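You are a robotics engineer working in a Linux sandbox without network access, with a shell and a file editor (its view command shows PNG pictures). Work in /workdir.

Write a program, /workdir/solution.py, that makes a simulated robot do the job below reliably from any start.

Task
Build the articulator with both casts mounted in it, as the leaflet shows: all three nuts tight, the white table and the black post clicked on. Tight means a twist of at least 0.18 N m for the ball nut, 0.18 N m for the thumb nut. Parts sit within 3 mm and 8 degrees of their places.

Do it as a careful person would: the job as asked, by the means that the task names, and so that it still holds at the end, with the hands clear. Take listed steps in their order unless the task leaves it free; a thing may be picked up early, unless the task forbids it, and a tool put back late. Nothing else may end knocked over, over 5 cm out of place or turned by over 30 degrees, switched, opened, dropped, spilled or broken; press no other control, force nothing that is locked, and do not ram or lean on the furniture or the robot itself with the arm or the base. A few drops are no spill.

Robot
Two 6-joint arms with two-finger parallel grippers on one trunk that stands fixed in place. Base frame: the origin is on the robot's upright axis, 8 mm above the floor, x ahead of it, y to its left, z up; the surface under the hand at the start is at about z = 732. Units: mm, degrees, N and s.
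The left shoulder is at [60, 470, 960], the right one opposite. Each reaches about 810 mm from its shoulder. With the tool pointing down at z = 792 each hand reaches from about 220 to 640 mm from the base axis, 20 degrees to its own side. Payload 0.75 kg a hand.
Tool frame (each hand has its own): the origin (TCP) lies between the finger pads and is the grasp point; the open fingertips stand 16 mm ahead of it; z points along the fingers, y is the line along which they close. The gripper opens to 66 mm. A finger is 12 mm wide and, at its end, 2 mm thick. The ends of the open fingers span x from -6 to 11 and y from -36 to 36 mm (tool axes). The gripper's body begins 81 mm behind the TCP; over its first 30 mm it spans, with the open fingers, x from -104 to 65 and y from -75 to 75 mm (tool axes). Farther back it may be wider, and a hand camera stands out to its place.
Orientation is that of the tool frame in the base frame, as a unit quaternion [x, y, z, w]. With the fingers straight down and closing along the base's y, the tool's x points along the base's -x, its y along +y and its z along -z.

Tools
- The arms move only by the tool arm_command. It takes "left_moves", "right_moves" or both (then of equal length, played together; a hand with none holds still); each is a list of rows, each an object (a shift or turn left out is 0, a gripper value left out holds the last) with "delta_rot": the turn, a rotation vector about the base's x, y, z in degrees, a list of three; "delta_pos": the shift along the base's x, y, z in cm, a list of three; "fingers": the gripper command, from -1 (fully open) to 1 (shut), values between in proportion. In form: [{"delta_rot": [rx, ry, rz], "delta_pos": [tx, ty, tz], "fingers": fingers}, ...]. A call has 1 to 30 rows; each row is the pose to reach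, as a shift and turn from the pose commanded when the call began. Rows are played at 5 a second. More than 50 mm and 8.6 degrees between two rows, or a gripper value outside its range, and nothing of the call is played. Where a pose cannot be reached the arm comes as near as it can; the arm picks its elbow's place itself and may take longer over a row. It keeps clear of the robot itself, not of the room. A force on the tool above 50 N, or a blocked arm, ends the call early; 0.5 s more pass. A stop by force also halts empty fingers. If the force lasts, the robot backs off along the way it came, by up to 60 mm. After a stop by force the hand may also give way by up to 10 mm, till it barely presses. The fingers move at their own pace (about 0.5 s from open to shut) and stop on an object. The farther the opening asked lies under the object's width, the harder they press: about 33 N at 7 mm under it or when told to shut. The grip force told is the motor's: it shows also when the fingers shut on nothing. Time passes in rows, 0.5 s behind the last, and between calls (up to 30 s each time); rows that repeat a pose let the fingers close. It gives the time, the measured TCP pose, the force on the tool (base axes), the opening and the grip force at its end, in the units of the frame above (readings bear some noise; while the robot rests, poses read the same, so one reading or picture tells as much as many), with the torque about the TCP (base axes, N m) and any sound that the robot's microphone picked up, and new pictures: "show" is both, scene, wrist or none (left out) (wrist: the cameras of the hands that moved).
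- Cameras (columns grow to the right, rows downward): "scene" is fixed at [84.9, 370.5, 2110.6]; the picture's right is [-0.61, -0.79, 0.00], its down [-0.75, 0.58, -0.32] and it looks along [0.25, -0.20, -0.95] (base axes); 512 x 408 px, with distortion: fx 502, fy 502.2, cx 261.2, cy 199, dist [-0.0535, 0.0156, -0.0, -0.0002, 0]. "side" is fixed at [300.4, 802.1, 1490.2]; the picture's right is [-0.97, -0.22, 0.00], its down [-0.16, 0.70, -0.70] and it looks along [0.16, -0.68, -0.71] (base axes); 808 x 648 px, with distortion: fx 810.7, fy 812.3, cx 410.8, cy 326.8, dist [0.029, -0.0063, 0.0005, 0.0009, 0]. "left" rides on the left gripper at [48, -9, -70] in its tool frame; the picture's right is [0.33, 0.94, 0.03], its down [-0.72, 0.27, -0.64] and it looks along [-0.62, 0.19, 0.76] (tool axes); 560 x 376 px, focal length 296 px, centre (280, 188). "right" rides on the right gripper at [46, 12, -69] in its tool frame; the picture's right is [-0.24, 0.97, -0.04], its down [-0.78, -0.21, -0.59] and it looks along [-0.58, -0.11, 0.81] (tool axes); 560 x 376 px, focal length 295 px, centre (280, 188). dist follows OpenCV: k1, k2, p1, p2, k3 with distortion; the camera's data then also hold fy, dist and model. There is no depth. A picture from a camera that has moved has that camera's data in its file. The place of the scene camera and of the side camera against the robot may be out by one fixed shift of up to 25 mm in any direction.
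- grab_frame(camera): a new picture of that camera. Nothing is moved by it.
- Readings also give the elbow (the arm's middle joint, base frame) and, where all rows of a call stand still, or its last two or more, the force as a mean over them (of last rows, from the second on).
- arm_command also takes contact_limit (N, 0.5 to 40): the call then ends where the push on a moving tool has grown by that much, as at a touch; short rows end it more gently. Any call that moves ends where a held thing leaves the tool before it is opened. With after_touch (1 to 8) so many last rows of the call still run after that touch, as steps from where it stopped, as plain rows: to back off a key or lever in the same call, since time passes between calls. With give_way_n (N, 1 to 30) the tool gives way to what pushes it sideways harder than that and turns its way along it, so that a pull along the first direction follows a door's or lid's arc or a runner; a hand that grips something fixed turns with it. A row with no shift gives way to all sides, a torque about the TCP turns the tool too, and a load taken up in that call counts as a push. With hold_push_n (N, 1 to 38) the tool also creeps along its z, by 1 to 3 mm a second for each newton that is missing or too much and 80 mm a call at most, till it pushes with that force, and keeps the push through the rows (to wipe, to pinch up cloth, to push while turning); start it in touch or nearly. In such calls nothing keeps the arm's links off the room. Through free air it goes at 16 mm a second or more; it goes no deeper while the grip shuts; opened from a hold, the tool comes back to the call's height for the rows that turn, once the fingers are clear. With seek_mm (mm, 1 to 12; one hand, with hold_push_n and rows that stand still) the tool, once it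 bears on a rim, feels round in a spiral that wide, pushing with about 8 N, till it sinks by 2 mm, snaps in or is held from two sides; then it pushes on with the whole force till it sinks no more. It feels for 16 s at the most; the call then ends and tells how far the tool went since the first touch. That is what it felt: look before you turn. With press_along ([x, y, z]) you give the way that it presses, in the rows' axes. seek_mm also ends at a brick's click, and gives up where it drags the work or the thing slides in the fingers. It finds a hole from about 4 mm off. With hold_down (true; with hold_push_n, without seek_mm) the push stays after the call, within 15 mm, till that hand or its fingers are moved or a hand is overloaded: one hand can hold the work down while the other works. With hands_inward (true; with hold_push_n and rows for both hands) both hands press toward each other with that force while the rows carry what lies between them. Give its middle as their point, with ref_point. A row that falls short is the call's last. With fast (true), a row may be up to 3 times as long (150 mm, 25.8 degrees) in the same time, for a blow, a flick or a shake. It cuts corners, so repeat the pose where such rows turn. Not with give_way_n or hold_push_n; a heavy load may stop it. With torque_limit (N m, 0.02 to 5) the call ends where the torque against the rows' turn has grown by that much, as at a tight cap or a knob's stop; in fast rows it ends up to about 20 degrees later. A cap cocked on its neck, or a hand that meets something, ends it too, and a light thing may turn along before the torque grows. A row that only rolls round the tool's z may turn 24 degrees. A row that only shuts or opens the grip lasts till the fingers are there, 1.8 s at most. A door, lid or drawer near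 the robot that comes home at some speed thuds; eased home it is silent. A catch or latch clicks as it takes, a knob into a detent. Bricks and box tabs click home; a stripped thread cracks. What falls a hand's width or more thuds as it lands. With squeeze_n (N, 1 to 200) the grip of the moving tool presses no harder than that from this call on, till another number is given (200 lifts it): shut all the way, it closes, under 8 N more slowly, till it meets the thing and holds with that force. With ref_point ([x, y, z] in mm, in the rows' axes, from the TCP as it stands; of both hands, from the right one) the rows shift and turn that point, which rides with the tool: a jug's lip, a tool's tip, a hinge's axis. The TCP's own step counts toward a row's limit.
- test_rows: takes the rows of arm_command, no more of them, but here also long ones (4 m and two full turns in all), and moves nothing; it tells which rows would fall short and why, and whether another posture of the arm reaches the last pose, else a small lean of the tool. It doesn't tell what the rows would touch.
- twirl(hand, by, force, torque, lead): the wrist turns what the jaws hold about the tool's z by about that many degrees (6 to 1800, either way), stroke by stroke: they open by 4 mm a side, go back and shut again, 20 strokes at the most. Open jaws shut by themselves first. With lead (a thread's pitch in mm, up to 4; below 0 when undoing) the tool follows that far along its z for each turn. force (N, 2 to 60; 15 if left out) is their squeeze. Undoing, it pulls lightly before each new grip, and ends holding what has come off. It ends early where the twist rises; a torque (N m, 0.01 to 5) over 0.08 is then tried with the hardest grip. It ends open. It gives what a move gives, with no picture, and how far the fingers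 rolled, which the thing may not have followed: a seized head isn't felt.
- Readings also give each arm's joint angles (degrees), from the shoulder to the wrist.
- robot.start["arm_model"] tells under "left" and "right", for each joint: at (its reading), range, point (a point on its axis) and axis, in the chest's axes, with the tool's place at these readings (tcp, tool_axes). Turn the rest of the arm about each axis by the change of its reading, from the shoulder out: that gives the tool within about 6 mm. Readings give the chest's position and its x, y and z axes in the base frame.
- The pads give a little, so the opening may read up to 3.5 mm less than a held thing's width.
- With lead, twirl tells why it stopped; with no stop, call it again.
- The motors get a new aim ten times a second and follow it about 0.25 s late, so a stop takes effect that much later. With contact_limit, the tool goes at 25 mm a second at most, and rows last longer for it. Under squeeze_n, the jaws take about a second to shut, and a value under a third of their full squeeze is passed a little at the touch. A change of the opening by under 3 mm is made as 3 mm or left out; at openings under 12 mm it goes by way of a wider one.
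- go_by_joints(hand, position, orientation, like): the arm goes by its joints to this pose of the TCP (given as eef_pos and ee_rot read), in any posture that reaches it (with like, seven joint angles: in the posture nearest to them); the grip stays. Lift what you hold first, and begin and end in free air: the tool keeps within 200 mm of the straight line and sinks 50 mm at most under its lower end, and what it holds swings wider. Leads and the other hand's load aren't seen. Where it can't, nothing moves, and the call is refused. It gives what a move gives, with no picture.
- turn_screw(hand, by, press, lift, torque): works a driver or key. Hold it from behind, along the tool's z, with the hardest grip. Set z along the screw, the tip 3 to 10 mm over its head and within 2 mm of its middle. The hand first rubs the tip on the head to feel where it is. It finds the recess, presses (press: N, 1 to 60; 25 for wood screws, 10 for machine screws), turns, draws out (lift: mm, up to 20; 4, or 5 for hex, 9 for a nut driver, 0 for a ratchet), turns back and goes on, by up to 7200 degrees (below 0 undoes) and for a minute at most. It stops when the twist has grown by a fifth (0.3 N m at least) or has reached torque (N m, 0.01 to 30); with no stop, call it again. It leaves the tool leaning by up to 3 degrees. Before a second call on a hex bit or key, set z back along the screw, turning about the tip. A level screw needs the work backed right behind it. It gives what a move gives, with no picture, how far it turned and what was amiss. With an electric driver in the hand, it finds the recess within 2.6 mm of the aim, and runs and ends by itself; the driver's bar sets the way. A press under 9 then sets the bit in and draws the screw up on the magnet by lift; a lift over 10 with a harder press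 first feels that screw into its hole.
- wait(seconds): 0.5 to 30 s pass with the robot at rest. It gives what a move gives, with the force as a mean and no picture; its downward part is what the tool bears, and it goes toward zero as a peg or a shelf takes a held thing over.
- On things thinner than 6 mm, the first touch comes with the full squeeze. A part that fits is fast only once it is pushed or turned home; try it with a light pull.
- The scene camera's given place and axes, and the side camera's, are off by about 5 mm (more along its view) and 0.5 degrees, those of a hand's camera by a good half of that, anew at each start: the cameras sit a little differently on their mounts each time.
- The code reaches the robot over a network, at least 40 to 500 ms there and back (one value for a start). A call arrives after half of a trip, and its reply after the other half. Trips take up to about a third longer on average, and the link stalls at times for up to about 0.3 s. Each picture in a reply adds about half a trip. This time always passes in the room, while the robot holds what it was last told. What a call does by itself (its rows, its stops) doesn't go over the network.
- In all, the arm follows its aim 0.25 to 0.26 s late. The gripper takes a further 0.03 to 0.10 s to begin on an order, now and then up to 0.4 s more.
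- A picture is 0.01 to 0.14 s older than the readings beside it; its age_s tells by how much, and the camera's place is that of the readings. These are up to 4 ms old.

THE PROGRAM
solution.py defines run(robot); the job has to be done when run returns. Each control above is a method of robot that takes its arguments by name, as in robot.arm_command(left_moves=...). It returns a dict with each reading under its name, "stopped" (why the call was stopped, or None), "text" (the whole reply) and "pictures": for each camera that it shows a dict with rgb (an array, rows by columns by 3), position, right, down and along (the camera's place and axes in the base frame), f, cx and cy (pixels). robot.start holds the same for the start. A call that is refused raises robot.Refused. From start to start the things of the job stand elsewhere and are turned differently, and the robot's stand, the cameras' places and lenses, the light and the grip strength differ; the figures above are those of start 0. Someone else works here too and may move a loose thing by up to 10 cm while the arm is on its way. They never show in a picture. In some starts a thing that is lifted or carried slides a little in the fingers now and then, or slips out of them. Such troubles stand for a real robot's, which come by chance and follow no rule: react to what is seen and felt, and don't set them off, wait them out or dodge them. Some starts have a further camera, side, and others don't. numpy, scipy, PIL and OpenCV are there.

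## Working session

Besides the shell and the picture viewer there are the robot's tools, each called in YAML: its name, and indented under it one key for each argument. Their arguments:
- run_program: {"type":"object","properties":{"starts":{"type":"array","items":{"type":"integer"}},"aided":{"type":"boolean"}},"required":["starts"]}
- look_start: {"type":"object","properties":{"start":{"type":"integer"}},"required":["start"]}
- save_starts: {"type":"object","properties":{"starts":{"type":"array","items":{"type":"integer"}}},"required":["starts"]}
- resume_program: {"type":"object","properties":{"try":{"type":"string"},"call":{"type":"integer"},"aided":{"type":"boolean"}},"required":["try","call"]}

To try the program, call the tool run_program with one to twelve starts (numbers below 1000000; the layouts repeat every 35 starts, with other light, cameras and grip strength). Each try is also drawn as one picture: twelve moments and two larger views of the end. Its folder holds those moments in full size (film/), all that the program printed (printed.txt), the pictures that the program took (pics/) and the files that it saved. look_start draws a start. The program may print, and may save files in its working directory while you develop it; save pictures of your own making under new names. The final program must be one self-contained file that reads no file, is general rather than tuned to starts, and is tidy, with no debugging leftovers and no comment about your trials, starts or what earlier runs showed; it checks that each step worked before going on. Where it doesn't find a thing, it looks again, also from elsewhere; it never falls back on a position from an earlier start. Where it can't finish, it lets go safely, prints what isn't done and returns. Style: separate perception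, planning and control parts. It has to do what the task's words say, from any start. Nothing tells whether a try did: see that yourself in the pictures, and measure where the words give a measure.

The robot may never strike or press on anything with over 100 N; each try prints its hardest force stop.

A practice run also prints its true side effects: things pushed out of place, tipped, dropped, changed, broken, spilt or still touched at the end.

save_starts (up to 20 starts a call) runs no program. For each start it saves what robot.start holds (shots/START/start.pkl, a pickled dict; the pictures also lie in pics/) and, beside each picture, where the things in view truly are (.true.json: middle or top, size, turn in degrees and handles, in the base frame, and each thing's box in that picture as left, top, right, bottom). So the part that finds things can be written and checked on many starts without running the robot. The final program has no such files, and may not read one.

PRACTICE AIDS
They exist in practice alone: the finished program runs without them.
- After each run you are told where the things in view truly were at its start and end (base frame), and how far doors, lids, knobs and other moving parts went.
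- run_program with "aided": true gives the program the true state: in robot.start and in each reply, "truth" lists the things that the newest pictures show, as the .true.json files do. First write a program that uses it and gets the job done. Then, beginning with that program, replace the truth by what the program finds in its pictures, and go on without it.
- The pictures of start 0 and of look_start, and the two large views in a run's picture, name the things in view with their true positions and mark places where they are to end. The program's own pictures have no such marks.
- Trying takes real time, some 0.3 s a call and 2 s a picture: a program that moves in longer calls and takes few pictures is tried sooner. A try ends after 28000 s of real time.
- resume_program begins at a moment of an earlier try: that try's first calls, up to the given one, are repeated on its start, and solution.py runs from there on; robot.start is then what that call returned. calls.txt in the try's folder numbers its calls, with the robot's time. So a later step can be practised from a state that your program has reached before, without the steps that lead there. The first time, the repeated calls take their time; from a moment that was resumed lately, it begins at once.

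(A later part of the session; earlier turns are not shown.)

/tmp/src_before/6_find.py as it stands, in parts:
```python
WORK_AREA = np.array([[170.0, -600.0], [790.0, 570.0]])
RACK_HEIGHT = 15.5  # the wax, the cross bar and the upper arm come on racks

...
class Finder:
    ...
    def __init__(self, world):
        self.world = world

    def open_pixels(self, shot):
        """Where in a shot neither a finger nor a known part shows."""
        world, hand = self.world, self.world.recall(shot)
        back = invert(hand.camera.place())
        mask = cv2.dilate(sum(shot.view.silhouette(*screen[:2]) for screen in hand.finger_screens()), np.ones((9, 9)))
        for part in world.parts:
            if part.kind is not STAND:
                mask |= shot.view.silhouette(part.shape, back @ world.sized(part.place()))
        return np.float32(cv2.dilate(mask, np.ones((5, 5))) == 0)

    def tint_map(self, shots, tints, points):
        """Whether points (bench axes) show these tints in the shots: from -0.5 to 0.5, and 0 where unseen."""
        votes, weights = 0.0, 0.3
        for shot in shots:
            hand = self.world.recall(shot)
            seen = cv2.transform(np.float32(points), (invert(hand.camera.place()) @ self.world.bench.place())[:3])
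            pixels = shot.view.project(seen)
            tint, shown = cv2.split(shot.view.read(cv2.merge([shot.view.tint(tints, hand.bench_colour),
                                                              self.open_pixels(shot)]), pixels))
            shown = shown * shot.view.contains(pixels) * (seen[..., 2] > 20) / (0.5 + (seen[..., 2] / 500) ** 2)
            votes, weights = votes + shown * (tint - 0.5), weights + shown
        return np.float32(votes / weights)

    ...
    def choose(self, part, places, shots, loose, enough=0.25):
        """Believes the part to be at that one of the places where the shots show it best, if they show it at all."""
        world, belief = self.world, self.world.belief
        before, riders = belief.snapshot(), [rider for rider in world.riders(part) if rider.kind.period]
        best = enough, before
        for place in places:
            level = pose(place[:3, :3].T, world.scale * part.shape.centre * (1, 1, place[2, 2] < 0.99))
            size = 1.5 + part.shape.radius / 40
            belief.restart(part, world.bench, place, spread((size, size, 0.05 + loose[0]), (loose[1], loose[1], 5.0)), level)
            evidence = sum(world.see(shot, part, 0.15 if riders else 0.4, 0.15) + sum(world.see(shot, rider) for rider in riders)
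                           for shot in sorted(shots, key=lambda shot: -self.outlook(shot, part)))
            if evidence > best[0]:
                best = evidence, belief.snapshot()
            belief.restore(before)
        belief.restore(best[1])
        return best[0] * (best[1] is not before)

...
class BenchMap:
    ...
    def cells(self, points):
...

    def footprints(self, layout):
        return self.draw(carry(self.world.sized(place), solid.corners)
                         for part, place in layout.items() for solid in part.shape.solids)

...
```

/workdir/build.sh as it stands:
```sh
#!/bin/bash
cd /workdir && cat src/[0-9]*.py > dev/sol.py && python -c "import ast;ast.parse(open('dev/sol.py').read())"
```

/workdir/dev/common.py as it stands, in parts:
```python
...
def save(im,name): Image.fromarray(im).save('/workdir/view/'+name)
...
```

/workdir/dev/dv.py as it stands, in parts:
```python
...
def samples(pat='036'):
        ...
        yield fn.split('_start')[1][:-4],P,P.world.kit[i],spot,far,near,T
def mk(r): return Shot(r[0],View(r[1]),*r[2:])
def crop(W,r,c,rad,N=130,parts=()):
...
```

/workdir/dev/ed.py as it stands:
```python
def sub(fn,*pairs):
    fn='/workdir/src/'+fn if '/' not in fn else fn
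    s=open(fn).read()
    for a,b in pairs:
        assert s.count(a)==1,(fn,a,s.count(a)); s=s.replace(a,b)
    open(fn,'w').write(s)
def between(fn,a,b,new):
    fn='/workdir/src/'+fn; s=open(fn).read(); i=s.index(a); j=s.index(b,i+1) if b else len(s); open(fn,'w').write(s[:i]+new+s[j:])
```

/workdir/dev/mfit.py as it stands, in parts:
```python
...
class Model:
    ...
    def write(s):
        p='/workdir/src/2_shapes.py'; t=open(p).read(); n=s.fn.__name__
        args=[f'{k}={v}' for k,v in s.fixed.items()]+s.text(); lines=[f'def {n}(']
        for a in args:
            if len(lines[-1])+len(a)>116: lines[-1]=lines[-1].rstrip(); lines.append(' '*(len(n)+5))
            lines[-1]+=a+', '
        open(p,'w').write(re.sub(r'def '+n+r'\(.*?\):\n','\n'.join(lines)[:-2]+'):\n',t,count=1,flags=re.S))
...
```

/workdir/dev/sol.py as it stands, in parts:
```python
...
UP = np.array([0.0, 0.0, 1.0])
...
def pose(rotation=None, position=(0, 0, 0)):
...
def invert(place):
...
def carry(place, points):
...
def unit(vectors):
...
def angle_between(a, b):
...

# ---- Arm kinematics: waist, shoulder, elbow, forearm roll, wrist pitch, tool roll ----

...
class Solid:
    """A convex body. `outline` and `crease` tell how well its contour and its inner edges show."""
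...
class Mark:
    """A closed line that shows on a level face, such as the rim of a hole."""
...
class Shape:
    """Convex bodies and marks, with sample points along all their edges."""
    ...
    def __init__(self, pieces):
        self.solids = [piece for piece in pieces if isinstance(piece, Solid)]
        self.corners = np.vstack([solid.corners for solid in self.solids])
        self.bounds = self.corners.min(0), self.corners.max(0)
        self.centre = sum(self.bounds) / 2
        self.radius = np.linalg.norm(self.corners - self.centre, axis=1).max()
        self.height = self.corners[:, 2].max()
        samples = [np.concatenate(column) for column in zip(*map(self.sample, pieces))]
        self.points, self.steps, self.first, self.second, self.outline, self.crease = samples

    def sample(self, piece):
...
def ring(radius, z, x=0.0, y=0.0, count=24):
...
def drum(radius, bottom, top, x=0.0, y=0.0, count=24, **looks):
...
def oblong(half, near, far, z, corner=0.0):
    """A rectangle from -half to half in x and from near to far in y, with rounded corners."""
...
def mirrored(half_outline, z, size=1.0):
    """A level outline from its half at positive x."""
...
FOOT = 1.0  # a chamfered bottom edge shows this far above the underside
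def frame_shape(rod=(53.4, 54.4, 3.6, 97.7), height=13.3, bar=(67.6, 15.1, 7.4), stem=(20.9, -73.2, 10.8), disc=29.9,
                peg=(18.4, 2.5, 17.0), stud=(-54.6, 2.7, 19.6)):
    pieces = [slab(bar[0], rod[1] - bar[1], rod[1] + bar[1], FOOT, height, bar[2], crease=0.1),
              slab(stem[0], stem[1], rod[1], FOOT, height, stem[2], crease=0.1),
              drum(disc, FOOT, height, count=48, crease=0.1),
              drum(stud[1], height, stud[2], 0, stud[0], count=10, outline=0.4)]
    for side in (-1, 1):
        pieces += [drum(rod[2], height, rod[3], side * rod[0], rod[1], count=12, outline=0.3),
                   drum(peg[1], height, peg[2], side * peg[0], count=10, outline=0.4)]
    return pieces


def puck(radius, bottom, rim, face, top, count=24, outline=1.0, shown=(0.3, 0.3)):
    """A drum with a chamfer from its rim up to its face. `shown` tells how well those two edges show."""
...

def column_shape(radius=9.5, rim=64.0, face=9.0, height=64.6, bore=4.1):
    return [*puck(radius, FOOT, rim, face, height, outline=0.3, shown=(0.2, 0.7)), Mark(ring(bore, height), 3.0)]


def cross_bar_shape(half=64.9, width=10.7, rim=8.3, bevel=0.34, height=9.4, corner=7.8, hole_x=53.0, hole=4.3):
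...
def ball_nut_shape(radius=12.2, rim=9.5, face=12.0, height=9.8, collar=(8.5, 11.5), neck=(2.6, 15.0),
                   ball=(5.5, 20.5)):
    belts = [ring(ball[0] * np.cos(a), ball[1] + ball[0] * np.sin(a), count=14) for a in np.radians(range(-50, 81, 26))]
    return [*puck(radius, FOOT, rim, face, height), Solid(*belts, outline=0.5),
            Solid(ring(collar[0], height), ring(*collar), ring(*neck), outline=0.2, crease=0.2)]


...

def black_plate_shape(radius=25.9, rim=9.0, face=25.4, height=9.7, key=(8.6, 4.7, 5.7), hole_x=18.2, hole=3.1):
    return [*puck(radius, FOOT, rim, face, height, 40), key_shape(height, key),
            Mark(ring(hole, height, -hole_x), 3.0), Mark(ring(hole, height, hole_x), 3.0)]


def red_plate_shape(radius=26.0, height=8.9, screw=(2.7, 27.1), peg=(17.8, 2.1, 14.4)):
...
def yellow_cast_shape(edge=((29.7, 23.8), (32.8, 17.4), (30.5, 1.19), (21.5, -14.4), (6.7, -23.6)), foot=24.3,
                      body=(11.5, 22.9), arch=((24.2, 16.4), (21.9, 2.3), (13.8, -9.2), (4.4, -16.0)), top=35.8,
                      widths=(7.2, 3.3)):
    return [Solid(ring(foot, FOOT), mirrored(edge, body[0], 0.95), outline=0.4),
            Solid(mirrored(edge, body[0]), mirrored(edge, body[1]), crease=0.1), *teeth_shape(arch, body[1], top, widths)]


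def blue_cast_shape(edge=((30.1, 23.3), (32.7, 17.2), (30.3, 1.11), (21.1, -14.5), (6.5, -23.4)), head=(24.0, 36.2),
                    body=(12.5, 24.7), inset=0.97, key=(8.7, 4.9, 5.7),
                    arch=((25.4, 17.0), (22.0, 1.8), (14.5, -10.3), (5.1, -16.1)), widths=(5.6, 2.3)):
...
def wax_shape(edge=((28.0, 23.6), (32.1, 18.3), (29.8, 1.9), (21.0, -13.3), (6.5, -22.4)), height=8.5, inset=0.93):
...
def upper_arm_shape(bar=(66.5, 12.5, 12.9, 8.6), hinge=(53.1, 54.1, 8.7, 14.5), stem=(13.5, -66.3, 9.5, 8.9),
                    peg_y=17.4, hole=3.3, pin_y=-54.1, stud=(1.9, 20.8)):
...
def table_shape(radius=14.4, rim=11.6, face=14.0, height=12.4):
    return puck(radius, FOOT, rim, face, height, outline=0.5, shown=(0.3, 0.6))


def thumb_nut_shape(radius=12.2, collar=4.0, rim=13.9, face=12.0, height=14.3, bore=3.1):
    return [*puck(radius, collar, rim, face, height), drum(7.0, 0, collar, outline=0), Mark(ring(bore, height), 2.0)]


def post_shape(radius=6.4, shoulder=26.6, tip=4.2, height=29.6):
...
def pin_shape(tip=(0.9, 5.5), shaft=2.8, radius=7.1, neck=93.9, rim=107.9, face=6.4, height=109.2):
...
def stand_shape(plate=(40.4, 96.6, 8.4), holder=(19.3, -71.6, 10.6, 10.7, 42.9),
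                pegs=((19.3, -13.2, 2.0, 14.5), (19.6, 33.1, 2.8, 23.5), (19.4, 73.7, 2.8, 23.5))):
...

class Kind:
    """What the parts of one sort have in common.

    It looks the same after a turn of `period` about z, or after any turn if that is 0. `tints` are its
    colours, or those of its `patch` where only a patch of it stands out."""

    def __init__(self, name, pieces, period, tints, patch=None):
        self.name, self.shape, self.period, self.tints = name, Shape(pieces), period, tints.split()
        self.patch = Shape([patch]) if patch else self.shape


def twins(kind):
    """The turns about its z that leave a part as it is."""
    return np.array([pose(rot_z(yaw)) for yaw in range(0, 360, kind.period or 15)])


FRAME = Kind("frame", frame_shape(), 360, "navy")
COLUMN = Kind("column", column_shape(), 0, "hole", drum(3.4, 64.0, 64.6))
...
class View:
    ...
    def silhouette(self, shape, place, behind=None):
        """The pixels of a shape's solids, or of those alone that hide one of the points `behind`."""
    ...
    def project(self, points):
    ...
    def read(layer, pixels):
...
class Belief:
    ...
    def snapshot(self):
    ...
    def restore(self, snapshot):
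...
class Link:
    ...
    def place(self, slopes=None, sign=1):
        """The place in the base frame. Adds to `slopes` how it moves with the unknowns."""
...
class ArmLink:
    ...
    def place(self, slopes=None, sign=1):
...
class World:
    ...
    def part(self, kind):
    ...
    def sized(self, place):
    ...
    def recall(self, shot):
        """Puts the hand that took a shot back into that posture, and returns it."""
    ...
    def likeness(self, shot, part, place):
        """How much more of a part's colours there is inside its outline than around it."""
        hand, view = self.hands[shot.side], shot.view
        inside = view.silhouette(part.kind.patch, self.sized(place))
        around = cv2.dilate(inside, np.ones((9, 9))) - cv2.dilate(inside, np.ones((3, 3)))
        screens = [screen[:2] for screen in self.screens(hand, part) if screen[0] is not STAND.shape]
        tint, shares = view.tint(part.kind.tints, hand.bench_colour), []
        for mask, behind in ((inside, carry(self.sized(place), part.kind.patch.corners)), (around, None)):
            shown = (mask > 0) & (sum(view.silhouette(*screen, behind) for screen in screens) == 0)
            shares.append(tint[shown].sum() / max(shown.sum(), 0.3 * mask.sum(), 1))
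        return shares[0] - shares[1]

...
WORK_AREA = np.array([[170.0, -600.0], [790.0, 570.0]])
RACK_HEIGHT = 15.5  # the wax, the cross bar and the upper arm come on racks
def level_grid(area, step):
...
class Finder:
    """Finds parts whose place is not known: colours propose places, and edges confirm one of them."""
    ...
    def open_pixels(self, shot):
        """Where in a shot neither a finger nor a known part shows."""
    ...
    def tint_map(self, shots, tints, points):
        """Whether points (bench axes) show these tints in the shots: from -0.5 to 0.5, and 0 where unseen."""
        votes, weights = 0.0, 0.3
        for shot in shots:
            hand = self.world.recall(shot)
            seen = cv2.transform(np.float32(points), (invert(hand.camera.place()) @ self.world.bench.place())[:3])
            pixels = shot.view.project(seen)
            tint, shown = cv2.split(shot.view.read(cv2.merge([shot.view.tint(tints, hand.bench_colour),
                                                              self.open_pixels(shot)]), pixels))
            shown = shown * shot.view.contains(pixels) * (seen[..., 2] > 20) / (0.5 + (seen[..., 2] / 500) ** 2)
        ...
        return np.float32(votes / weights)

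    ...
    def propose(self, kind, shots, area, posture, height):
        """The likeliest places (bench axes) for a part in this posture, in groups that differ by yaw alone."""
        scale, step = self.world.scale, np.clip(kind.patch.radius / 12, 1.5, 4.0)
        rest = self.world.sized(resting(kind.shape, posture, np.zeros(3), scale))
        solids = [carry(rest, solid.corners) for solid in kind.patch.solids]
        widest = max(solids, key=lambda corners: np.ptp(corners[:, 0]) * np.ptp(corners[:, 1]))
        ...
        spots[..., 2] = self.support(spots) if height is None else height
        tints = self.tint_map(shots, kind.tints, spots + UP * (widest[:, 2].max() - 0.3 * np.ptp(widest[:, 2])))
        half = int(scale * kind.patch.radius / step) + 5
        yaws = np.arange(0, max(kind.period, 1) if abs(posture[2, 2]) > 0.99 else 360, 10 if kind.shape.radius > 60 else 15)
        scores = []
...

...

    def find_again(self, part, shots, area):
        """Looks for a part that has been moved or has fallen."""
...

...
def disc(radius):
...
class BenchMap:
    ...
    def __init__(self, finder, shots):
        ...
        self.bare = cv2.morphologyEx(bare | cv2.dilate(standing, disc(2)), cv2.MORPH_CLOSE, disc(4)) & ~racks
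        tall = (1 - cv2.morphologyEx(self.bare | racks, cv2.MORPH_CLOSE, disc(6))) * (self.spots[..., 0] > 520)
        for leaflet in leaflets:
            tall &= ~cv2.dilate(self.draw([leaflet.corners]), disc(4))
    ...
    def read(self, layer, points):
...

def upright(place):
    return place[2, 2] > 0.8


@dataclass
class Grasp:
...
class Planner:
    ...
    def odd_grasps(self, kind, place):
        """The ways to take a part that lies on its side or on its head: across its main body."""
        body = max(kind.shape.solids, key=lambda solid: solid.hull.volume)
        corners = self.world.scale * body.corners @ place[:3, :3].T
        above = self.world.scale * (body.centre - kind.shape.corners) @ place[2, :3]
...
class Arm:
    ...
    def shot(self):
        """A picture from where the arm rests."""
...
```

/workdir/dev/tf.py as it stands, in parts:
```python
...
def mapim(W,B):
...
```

View /workdir/view/a.png

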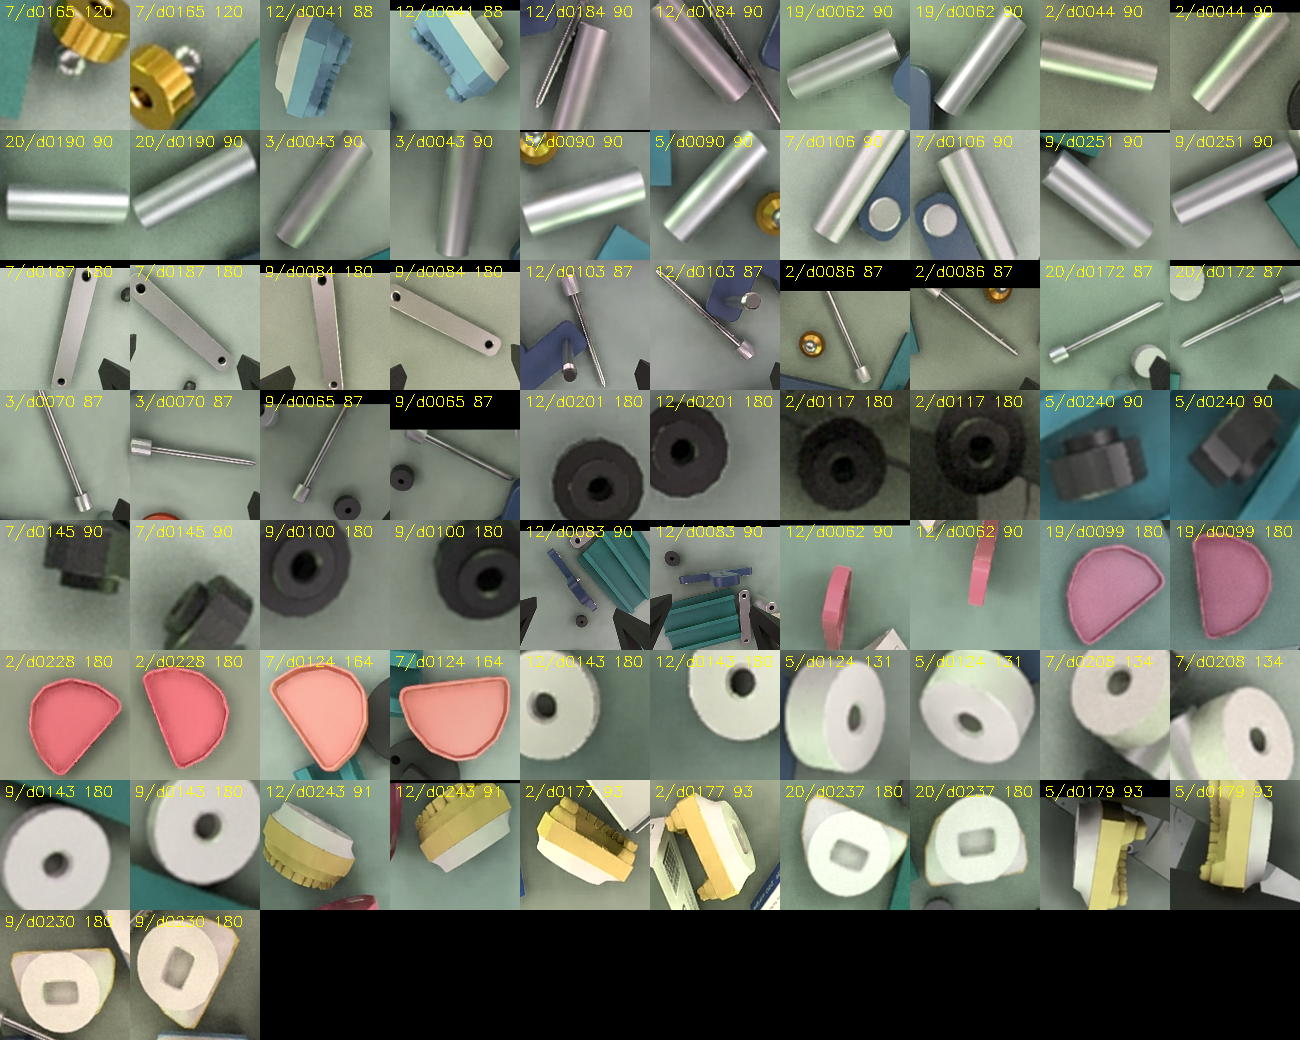

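```bash
cd /workdir/dev && export OPENBLAS_NUM_THREADS=1 && cp sol.py sol_035.py && python - <<'E'
from ed import *
sub('2_shapes.py',
("""    return [*puck(radius, FOOT, rim, face, height, outline=0.3, shown=(0.2, 0.7)), Mark(ring(bore, height), 3.0)]""",
"""    return [*puck(radius, FOOT, rim, face, height, outline=0.3, shown=(0.2, 0.7)), *bore_marks(bore, height, 3.0)]"""),
("""def column_shape(""","""def bore_marks(radius, height, crease, x=0.0, y=0.0):
    return [Mark(ring(radius, height, x, y), crease), Mark(ring(radius, 0, x, y), crease, -UP)]


def column_shape("""),
("""    return [*puck(radius, FOOT, rim, face, height), Solid(*belts, outline=0.5),
""","""    return [*puck(radius, FOOT, rim, face, height), Solid(*belts, outline=0.5), Mark(ring(3.9, 0), 1.0, -UP),
"""),
("""            Mark(ring(hole, height, -hole_x), 3.0), Mark(ring(hole, height, hole_x), 3.0)]""",
"""            *bore_marks(hole, height, 3.0, -hole_x), *bore_marks(hole, height, 3.0, hole_x)]"""),
("""def black_plate_shape(""","""KEY_SOCKET = Mark(oblong(10.3, -6.4, 6.4, 0), 1.0, -UP)


def black_plate_shape("""),
("""    return pieces


def teeth_shape""","""    return [*pieces, KEY_SOCKET]


def teeth_shape"""),
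("""mirrored(edge, body[0], 0.95), outline=0.4),
""","""mirrored(edge, body[0], 0.95), outline=0.4), KEY_SOCKET,
"""),
("""    return puck(radius, FOOT, rim, face, height, outline=0.5, shown=(0.3, 0.6))""",
"""    return [*puck(radius, FOOT, rim, face, height, outline=0.5, shown=(0.3, 0.6)), Mark(ring(3.2, 0), 2.0, -UP)]"""),
("""drum(7.0, 0, collar, outline=0), Mark(ring(bore, height), 2.0)]""","""drum(7.0, 0, collar, outline=0.5), *bore_marks(bore, height, 2.0)]"""),
)
between('2_shapes.py','class Kind:','def twins','''class Kind:
    """What the parts of one sort have in common.

    It looks the same after a turn of `period` about z, or after any turn if that is 0. `tints` are its
    colours. While it is upright, it may be known better by those of its `top`, or of a `patch` there."""

    def __init__(self, name, pieces, period, tints, top=None, patch=None):
        self.name, self.shape, self.period = name, Shape(pieces), period
        self.any_look = self.shape, tints.split()
        self.upright_look = Shape([patch]) if patch else self.shape, (top or tints).split()

    def look(self, place):
        """The shape and the tints by which the part stands out at a place."""
        return self.upright_look if upright(place) else self.any_look


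''')
between('2_shapes.py','FRAME = Kind',None,'''PALE = "white steel floor"
FRAME = Kind("frame", frame_shape(), 360, "navy")
COLUMN = Kind("column", column_shape(), 0, PALE, "hole", drum(3.4, 64.0, 64.6))
CROSS_BAR = Kind("cross bar", cross_bar_shape(), 180, PALE, "steel white")
BALL_NUT = Kind("ball nut", ball_nut_shape(), 0, "gold yellow")
BLACK_PLATE = Kind("black plate", black_plate_shape(), 180, "black")
TABLE = Kind("white table", table_shape(), 0, PALE)
YELLOW_CAST = Kind("yellow cast", yellow_cast_shape(), 360, PALE + " gold yellow", "gold yellow")
WAX = Kind("wax bite", wax_shape(), 360, "pink")
BLUE_CAST = Kind("blue cast", blue_cast_shape(), 360, PALE + " sky")
RED_PLATE = Kind("red plate", red_plate_shape(), 180, "red")
ARM = Kind("upper arm", upper_arm_shape(), 360, "navy sky")
THUMB_NUT = Kind("thumb nut", thumb_nut_shape(), 0, "black")
POST = Kind("black post", post_shape(), 0, "black")
PIN = Kind("incisal pin", pin_shape(), 0, PALE, "steel white", drum(6.5, 107.8, 108.4))
STAND = Kind("pin stand", stand_shape(), 360, "teal")
''')
sub('7_plan.py',("""def upright(place):
    return place[2, 2] > 0.8


""",""),("""        body = max(kind.shape.solids, key=lambda solid: solid.hull.volume)
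""","""        body = kind.shape.body
"""))
sub('1_geometry.py',("""# ---- Arm kinematics""","""def upright(place):
    return place[2, 2] > 0.8


# ---- Arm kinematics"""),
("""        self.height = self.corners[:, 2].max()
""","""        self.height = self.corners[:, 2].max()
        self.body = max(self.solids, key=lambda solid: solid.hull.volume)
        self.girth = np.median(np.ptp(self.body.corners, axis=0))
"""))
sub('5_world.py',("""        hand, view = self.hands[shot.side], shot.view
        inside = view.silhouette(part.kind.patch, self.sized(place))""","""        hand, view, (patch, tints) = self.hands[shot.side], shot.view, part.kind.look(part.place())
        inside = view.silhouette(patch, self.sized(place))"""),("view.tint(part.kind.tints,","view.tint(tints,"),("part.kind.patch.corners","patch.corners"))
sub('6_find.py',("""        scale, step = self.world.scale, np.clip(kind.patch.radius / 12, 1.5, 4.0)
""","""        patch, tints = kind.look(posture)
        scale, step = self.world.scale, np.clip(patch.radius / 12, 1.5, 4.0)
"""),("kind.patch.solids","patch.solids"),("shots, kind.tints, spots +","shots, tints, spots +"),("scale * kind.patch.radius","scale * patch.radius"),
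("""    def find_again(self, part, shots, area):""",'''    def suspects(self, kind, shots, bench, area):
        """Points over the bench where something unknown of a part's size and colours shows, the likeliest first."""
        heights = np.array([6.0, 14, 24, 36, 50, 68, 88, 110, 135])
        spots, blur = level_grid(area, 3.0) + heights[:, None, None, None] * UP, 0.12 * kind.shape.girth
        layers = np.split(self.tint_map(shots, kind.any_look[1], np.vstack(spots)), len(heights))
        scores = np.array([cv2.GaussianBlur(layer, (0, 0), blur) - cv2.GaussianBlur(layer, (0, 0), 3 * blur) for layer in layers])
        scores, found = scores * bench.read(bench.ground, spots) * (1 - spots[..., 2] / 400), []
        while len(found) < 3 and scores.max() > 0.08:
            found.append(spots[np.unravel_index(scores.argmax(), scores.shape)])
            scores[np.linalg.norm((spots - found[-1])[..., :2], axis=-1) < 20 + kind.shape.radius] = 0
        return found

    def tumbled(self, shape, count):
        """Random postures of a shape. In half of them it lies flat on a face of its hull, in the others it leans."""
        random, hull = self.world.random, ConvexHull(shape.corners)
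        a, b, c = np.moveaxis(shape.corners[hull.simplices], 1, 0)
        areas = np.linalg.norm(np.cross(b - a, c - a), axis=1)
        ups = -hull.equations[random.choice(len(areas), count, p=areas / areas.sum()), :3]
        ups[::2] += random.normal(scale=0.4, size=ups[::2].shape)
        aheads = unit(np.cross(random.normal(size=ups.shape), ups))
        return np.stack([aheads, np.cross(unit(ups), aheads), unit(ups)], axis=1)

    def coverage(self, shot, kind, spot, rotations, centres):
        """How much more of a part's colours there is inside its silhouette than around it, for each rotation at its centres."""
        hand, view, (shape, tints) = self.world.recall(shot), shot.view, kind.any_look
        back = invert(hand.camera.place()) @ self.world.bench.place()
        cell = min(shape.radius / 14, shape.girth / 7)
        half, middle, zoom = int(1.3 * shape.radius / cell) + 3, view.project(carry(back, spot)), carry(back, spot)[2] / view.focal / cell
        tint = cv2.GaussianBlur((view.tint(tints, hand.bench_colour) - 0.3) * self.open_pixels(shot), (0, 0), 0.4 / zoom)
        tint = cv2.warpAffine(tint, np.column_stack([zoom * np.eye(2), 2 * half - zoom * middle]), (4 * half, 4 * half))
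        scores = []
        for rotation, points in zip(rotations, centres):
            inside = np.zeros((2 * half + 1,) * 2, np.float32)
            for solid in shape.solids:
                corners = carry(back, spot + self.world.scale * (solid.corners - shape.centre) @ rotation.T)
                cv2.fillConvexPoly(inside, cv2.convexHull(np.int32(8 * (zoom * (view.project(corners) - middle) + half))), 1, shift=3)
            around = cv2.dilate(inside, disc(2)) - inside
            matches = cv2.filter2D(tint, -1, inside / inside.sum() - around / around.sum(), borderType=cv2.BORDER_CONSTANT)
            scores.append(view.read(matches, zoom * (view.project(carry(back, points[None])) - middle) + 2 * half)[0])
        return np.array(scores)

    def find_tumbled(self, part, shots, spot):
        """Looks for a part in any posture near a point (bench axes) that all the shots show."""
        shape, scale = part.shape, self.world.scale
        rotations = self.tumbled(shape, 1500 if part.kind.period else 800)
        reach = 8 + 0.9 * shape.radius - 0.4 * shape.girth
        grid = level_grid(spot[:2] + [[-reach], [reach]], shape.girth / 8).reshape(-1, 3)
        lowest = scale * ((shape.centre - shape.corners) @ rotations[:, 2].T).max(axis=0)
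        heights = np.maximum(lowest, spot[2] - 20)[:, None] + (0, 7, 15, 24)
        centres = [(grid + row[:, None, None] * UP).reshape(-1, 3).astype(np.float32) for row in heights]
        scores = sum(self.coverage(shot, part.kind, spot, rotations, centres) for shot in shots)
        best, places = scores.max(axis=1), []
        while len(places) < 24 and best.max() > 0:
            index = best.argmax()
            places.append(pose(rotations[index], centres[index][scores[index].argmax()] - scale * rotations[index] @ shape.centre))
            alike = np.sum(rotations * rotations[index], axis=1)[:, 0 if part.kind.period else 2:].min(axis=1) > 0.94
            best[alike] = 0
        return places

    def find_again(self, part, shots, area):'''),
("""        tall = (1 - cv2.morphologyEx(self.bare | racks, cv2.MORPH_CLOSE, disc(6))) * (self.spots[..., 0] > 520)
""","""        self.ground = cv2.dilate(cv2.morphologyEx(self.bare | racks, cv2.MORPH_OPEN, disc(6)), disc(10))
        tall = (1 - cv2.morphologyEx(self.bare | racks, cv2.MORPH_CLOSE, disc(6))) * (self.spots[..., 0] > 520)
"""))
E
cd .. && ./build.sh && cd dev && cat > ts.py <<'E'
from dv import *
for n,P,p,spot,far,near,T in sorted(samples(),key=lambda s:s[2].kind.name):
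    if not near: continue
    W=P.world; B=P.bench; B.ground=cv2.dilate(cv2.morphologyEx(B.bare|np.uint8(B.heights==RACK_HEIGHT),cv2.MORPH_OPEN,disc(6)),disc(10))
    F=Finder(W); t=time.time(); L=F.suspects(p.kind,[mk(r) for r in far],B,np.clip(spot[:2]+[[-200],[200]],*WORK_AREA)); c=T['centre']-W.bench_height*UP
    k=[i for i,s in enumerate(L) if np.linalg.norm((s-c)[:2])<p.shape.radius]
    if k!=[0] or abs(L[0][2]-c[2])>15: print(n,p.kind.name,T['tilt'],c,k,*[(s-c).round() for s in L])
E
python ts.py
```

```text
5/d0258 ball nut 0 [253.   57.   14.9] [] [106. -46.  -9.] [-38. -37.  53.] [  52. -124.   -9.]
2/d0195 black post 90 [331.  -25.    7.8] [1] [-161. -118.   16.] [1. 2. 6.] [-59. -55.  -2.]
5/d0107 black post 90 [389.  -33.    8.1] [] [-205.  -14.   42.] [-202.  112.   42.] [-190.   73.   -2.]
12/d0041 blue cast 88 [465.  -66.   23.2] [] [147. -87. -17.] [150.  -9.  13.] [ 135. -147.  -17.]
19/d0042 blue cast 0 [ 538.  -387.    21.2] [0] [  2.   3. -15.] [143.  51.  -7.] [-208. -213.  -15.]
2/d0137 blue cast 0 [ 485.  -242.    21.9] [0] [  5.  -1. -16.] [143. -61. -16.] [200. -79. -16.]
5/d0277 blue cast 0 [ 478.  -230.    22.8] [0] [  2.  -0. -17.] [ 92. -21. -17.] [125.  78. -17.]
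9/d0163 blue cast 0 [ 254.  -135.    23.3] [0] [ 15. -23. -17.] [-45. 277.  27.] [171. 112. -17.]
2/d0044 column 90 [273.  -79.    9.6] [2] [  56. -176.   -4.] [35. 46. -4.] [-4.  1. 40.]
3/d0043 column 90 [427.   82.   10.6] [] [-205.  -47.   39.] [ 143. -161.   -5.] [-205.   67.   39.]
7/d0106 column 90 [471.  294.    9.3] [2] [216. -58.   5.] [-99.  68.  -3.] [ 9. -4. -3.]
5/d0143 cross bar 0 [547.  117.   22.8] [0, 2] [-13. -33.   1.] [152.  -0. -17.] [29. 42. -9.]
9/d0084 cross bar 180 [ 499.  -534.     7.2] [0, 2] [50. -6. -1.] [ 80. 213.  -1.] [-37.   6.  -1.]
2/d0086 incisal pin 87 [285.   -5.    6.4] [1] [ 14. -86.  -0.] [38. 28. -0.] [ -61. -287.   30.]
20/d0172 incisal pin 87 [418.  123.    5.5] [1] [-22. 109.   0.] [ 35. -35.   0.] [-214.   25.    8.]
9/d0065 incisal pin 87 [330.  -94.    7.1] [] [-115.  -47.   43.] [236.  49.  43.] [ 236. -143.   17.]
9/d0039 red plate 0 [ 599.  -650.    16.3] [] [  3.  50. -10.] [-219.  182.  -10.] [  9. 305. -10.]
2/d0117 thumb nut 180 [210.  -17.    8.7] [2] [ -40. -242.   27.] [ -37. -104.   41.] [-1. -2. -3.]
20/d0114 thumb nut 0 [245.  145.    7.2] [2] [-75.  58.  43.] [-72.  16.  43.] [ 6.  1. -1.]
5/d0240 thumb nut 90 [476. 143.  21.] [] [-229.  -18.   29.] [ -13. -180.    3.] [-229.   66.   89.]
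12/d0083 upper arm 90 [584.  218.   65.1] [0] [ 16.   7. -15.] [-98. 136. -59.] [-224.  130.  -41.]
2/d0069 upper arm 3 [479.  273.   14.4] [0, 2] [-25.  49.  -8.] [-154.   64.   -8.] [  5. -59.  -8.]
20/d0133 upper arm 8 [470.  229.   35.3] [0, 1] [ 38. -28.   1.] [-19.  68. -29.] [-154. -190.  -29.]
3/d0109 upper arm 0 [573.  383.   10.9] [0, 1] [11. 41. -5.] [-46. -55.  -5.] [  59. -142.   -5.]
5/d0045 upper arm 0 [509.  337.   11.1] [0, 1] [42. 14. -5.] [-69.  11.  -5.] [-189. -211.   -5.]
7/d0070 upper arm 0 [458.  384.   10.4] [0, 1] [-60. -35.  -4.] [ 9. 52. -4.] [-210.  184.   58.]
9/d0179 upper arm 0 [518.  358.   12.1] [0, 1] [14. 45. -6.] [ 23. -66.  -6.] [-199. -117.   -6.]
12/d0062 wax bite 90 [ 549.  -371.    24.3] [] [-107.   95.  -18.] [  58. -175.  -18.] [-134. -100.  -18.]
5/d0124 white table 131 [307.  -62.   15.4] [1] [-92. 138.  35.] [ 1. -6. -9.] [-137.   36.   -9.]
7/d0208 white table 134 [482.  272.   15.1] [1] [ 185. -115.   21.] [-7.  5. -9.] [ 185. -151.    9.]
12/d0243 yellow cast 91 [ 583.  -408.    23.5] [0] [ 16.   3. -17.] [ 100. -189.  -17.] [ 139. -138.  -17.]
2/d0177 yellow cast 93 [ 706.  -478.    23.7] [0] [ 31.   1. -18.] [-80. 178. -18.] [-20. 169. -18.]
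5/d0179 yellow cast 93 [204.   19.   25.1] [0] [  8.   6. -19.] [  23. -156.  -19.] [ -1. 120. -11.]
```

```bash
cd /workdir/dev && export OPENBLAS_NUM_THREADS=1 && cat > ts2.py <<'E'
from dv import *
ims=[];lab=[]
for n,P,p,spot,far,near,T in samples():
    if n in sys.argv[1:]:
        W=P.world
        for r in far:
            s=mk(r); h=W.recall(s); im=(255*(r[1]['rgb']/255.)**.8).astype(np.uint8); u=s.view.project(carry(invert(h.camera.place()),np.array(T['centre'])))
            cv2.circle(im,tuple(int(v) for v in u),25,(255,0,255),1); ims.append(im); lab.append(n)
        ims.append(cv2.resize(mapim(W,P.bench),(560,376))); lab.append('')
save(grid(ims,4,.62,lab),'a.png')
E
rm -f ../view/a.png; python ts2.py 5/d0107 12/d0041 3/d0043 9/d0065 12/d0062
```

```text
(no output)
```

View /workdir/view/a.png

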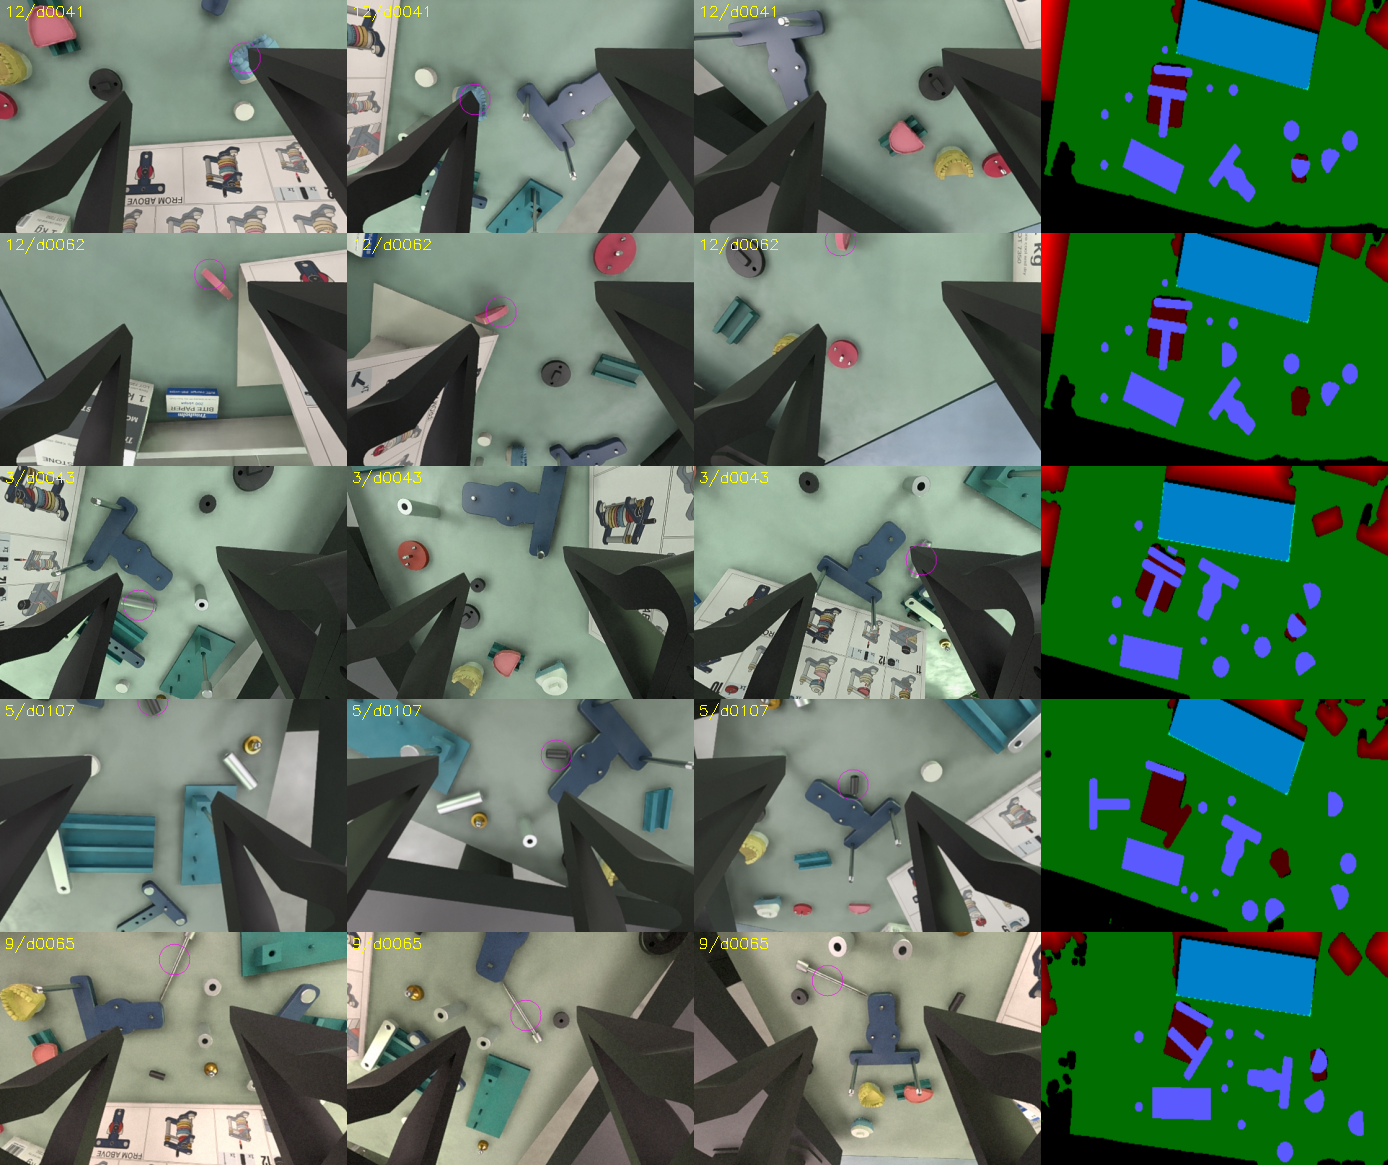

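```bash
cd /workdir/dev && export OPENBLAS_NUM_THREADS=1 && python - <<'E'
from ed import *
sub('6_find.py',("""        self.world = world

    def open_pixels(self, shot):
        \"\"\"Where in a shot neither a finger nor a known part shows.\"\"\"""","""        self.world, self.bench = world, None

    def open_pixels(self, shot):
        \"\"\"Where in a shot neither a finger nor a known part shows, nor what lies beside the bench once that is mapped.\"\"\""""),
("""        return np.float32(cv2.dilate(mask, np.ones((5, 5))) == 0)

    def tint_map(self, shots, tints, points):
        \"\"\"Whether points (bench axes) show these tints in the shots: from -0.5 to 0.5, and 0 where unseen.\"\"\"""",
"""        if self.bench:
            mask |= 1 - self.bench.outline_in(shot.view, back)
        return np.float32(cv2.dilate(mask, np.ones((5, 5))) == 0)

    def tint_map(self, shots, tints, points, expected=0.5):
        \"\"\"How much more than expected points (bench axes) show these tints in the shots; 0 where they are unseen.\"\"\""""),
("shown * (tint - 0.5)","shown * (tint - expected)"),
("def suspects(self, kind, shots, bench, area):","def suspects(self, kind, shots, area):"),
("np.vstack(spots)), len(heights))","np.vstack(spots), 0.05), len(heights))"),
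("scores * bench.read(bench.ground, spots) * (1","scores * (1"),("scores.max() > 0.08","scores.max() > 0.04"),
("""        self.ground = cv2.dilate(cv2.morphologyEx(self.bare | racks, cv2.MORPH_OPEN, disc(6)), disc(10))
""","""        self.ground = cv2.erode(cv2.morphologyEx(self.bare | racks, cv2.MORPH_CLOSE, disc(20)), disc(2))
"""),
("""    def footprints(self, layout):""","""    def outline_in(self, view, back):
        \"\"\"The pixels of a view that show the bench or what lies on it. `back` is the base's place in the camera's axes.\"\"\"
        square = np.array([(x, y, 0.0) for x in (300, 500) for y in (-100, 100)])
        seen = carry(back @ self.world.bench.place(), square)
        pixels = view.focal * seen[:, :2] / seen[:, 2:] + view.centre
        mask = cv2.warpPerspective(self.ground, cv2.findHomography(self.cells(square), pixels)[0], tuple(view.size))
        return mask & ~view.silhouette(self, back)

    def footprints(self, layout):"""))
E
cd .. && ./build.sh && cd dev && sed -i 's/W=P.world; B=P.bench; B.ground=.*/W=P.world; B=P.bench/; s/F=Finder(W);/F=finder(P);/; s/,B,np.clip/,np.clip/; s/abs(L\[0\]\[2\]-c\[2\])>15/0/; s/k!=\[0\]/k[:1]!=[0]/' ts.py && python - <<'E'
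from ed import *
sub('/workdir/dev/dv.py',("def mk(r)","""def finder(P):
    B=P.bench; B.ground=cv2.erode(cv2.morphologyEx(B.bare|np.uint8(B.heights==RACK_HEIGHT),cv2.MORPH_CLOSE,disc(20)),disc(2)); F=Finder(P.world); F.bench=B; return F
def mk(r)"""))
sub('/workdir/dev/ts2.py',("            cv2.circle","            im[finder(P).open_pixels(s)==0]//=np.uint8((1,2,2)); cv2.circle"))
E
python ts.py; rm -f ../view/a.png; python ts2.py 5/d0107 12/d0041 9/d0065
```

```text
5/d0258 ball nut 0 [253.   57.   14.9] [2] [106. -46.  -9.] [-14. -34.  -1.] [-5.  5. -9.]
12/d0041 blue cast 88 [465.  -66.   23.2] [] [-192.   33.   13.] [-147.   -6.   87.] [-183. -147.  -17.]
7/d0106 column 90 [471.  294.    9.3] [1, 2] [-99.  68.  -3.] [-30.  11.  -3.] [21. -7. -3.]
2/d0086 incisal pin 87 [285.   -5.    6.4] [1, 2] [ 14. -86.  -0.] [38. 28. -0.] [-22. -20.  -0.]
20/d0172 incisal pin 87 [418.  123.    5.5] [1, 2] [-22. 109.   0.] [ 35. -35.   0.] [-22.  31.   0.]
9/d0039 red plate 0 [ 599.  -650.    16.3] []
20/d0114 thumb nut 0 [245.  145.    7.2] [1] [ -42. -116.    7.] [ 6.  1. -1.] [111. 112.  29.]
```

View /workdir/view/a.png

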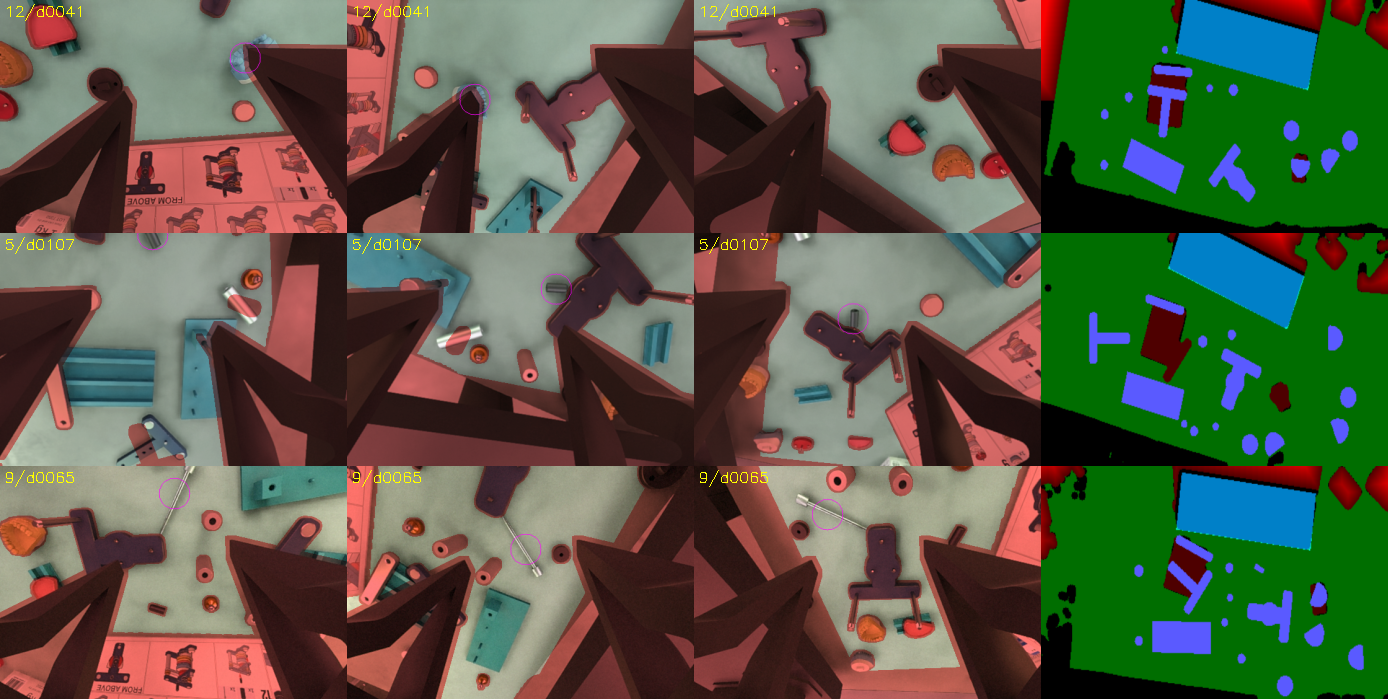

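```bash
cd /workdir/dev && export OPENBLAS_NUM_THREADS=1 && cat > tb.py <<'E'
from dv import *
from multiprocessing import Pool
def one(a):
    n,P,p,spot,far,near,T=a
    W=P.world; F=finder(P); c=T['centre']-W.bench_height*UP; t=time.time()
    L=[s for s in F.suspects(p.kind,[mk(r) for r in far],np.clip(spot[:2]+[[-200],[200]],*WORK_AREA)) if np.linalg.norm((s-c)[:2])<p.shape.radius]+[c]
    shots=[mk(r) for r in near]; places=F.tumbles(p.kind,shots,L[0]); t1=time.time()-t; before=W.belief.snapshot(); R=[]
    for i,pl in enumerate(places):
        e=F.choose(p,[pl],shots,TUMBLE,-9); Q=W.sized(p.local)
        R.append((e,i,angle_between(Q[:3,2],UP),carry(Q,p.shape.corners)[:,2].min(),carry(Q,p.shape.centre)-c,W.belief.snapshot())); W.belief.restore(before)
    if not R: return f"{n} {p.kind.name} none",None
    R.sort(key=lambda r:-r[0]); good=lambda r:abs(r[2]-T['tilt'])<8 and np.linalg.norm(r[4])<10; g=[r for r in R if good(r)][:1]; b=[r for r in R if abs(r[2]-T['tilt'])>20][:1]
    W.belief.restore(R[0][5]); fm=lambda r:f'e{r[0]:.2f} #{r[1]} t{r[2]:.0f} low{r[3]:.0f}'
    return f"{'ok ' if good(R[0]) else 'BAD'} {n} {p.kind.name} T{T['tilt']} {t1:.0f}s | "+' '.join(map(fm,g))+' | '+' '.join(map(fm,b))+('' if good(R[0]) else ' top '+fm(R[0])),crop(W,near[0],T['centre'],p.shape.radius*1.2,130,[p])
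if __name__=='__main__':
    A=[s for s in sorted(samples(),key=lambda s:s[2].kind.name) if s[5] and (len(sys.argv)<2 or any(a in s[2].kind.name or a==s[0] for a in sys.argv[1:]))]
    O=Pool(2).map(one,A,1)
    for t,im in O: print(t)
    save(grid([im for t,im in O if im is not None],11,1,[t.split()[0][0]+t.split()[1] for t,im in O if im is not None]),'a.png')
E
python - <<'E'
from ed import *
sub('6_find.py',("""    def find_tumbled(self, part, shots, spot):
        \"\"\"Looks for a part in any posture near a point (bench axes) that all the shots show.\"\"\"
        shape, scale = part.shape, self.world.scale
        rotations = self.tumbled(shape, 1500 if part.kind.period else 800)""","""    def tumbles(self, kind, shots, spot):
        \"\"\"The likeliest places (bench axes) for a part in any posture near a point that the shots show.\"\"\"
        shape, scale = kind.shape, self.world.scale
        rotations = self.postures(shape, 1500 if kind.period else 800)"""),("def tumbled(","def postures("),("shot, part.kind, spot, rot","shot, kind, spot, rot"),
("(loose[1], loose[1], 5.0)","(loose[1], loose[1], max(loose[1], 5.0))"),("RACK_HEIGHT = 15.5","TUMBLE = (4.0, 9.0)\nRACK_HEIGHT = 15.5"))
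E
cd .. && ./build.sh && cd dev && rm -f ../view/a.png && time python tb.py
```

```text
multiprocessing.pool.RemoteTraceback: 
"""
Traceback (most recent call last):
  File "/workdir/dev/tb.py", line 7, in one
    shots=[mk(r) for r in near]; places=F.tumbles(p.kind,shots,L[0]); t1=time.time()-t; before=W.belief.snapshot(); R=[]
                                        ~~~~~~~~~^^^^^^^^^^^^^^^^^^^
  File "/workdir/dev/sol.py", line 1183, in tumbles
    alike = np.sum(rotations * rotations[index], axis=1)[:, 0 if part.kind.period else 2:].min(axis=1) > 0.94
                                                                 ^^^^
NameError: name 'part' is not defined. Did you mean: 'Part'?
"""

The above exception was the direct cause of the following exception:

Traceback (most recent call last):
  File "/workdir/dev/tb.py", line 17, in <module>
    O=Pool(2).map(one,A,1)
NameError: name 'part' is not defined

real	1m59.562s
user	3m49.747s
sys	0m3.392s
```

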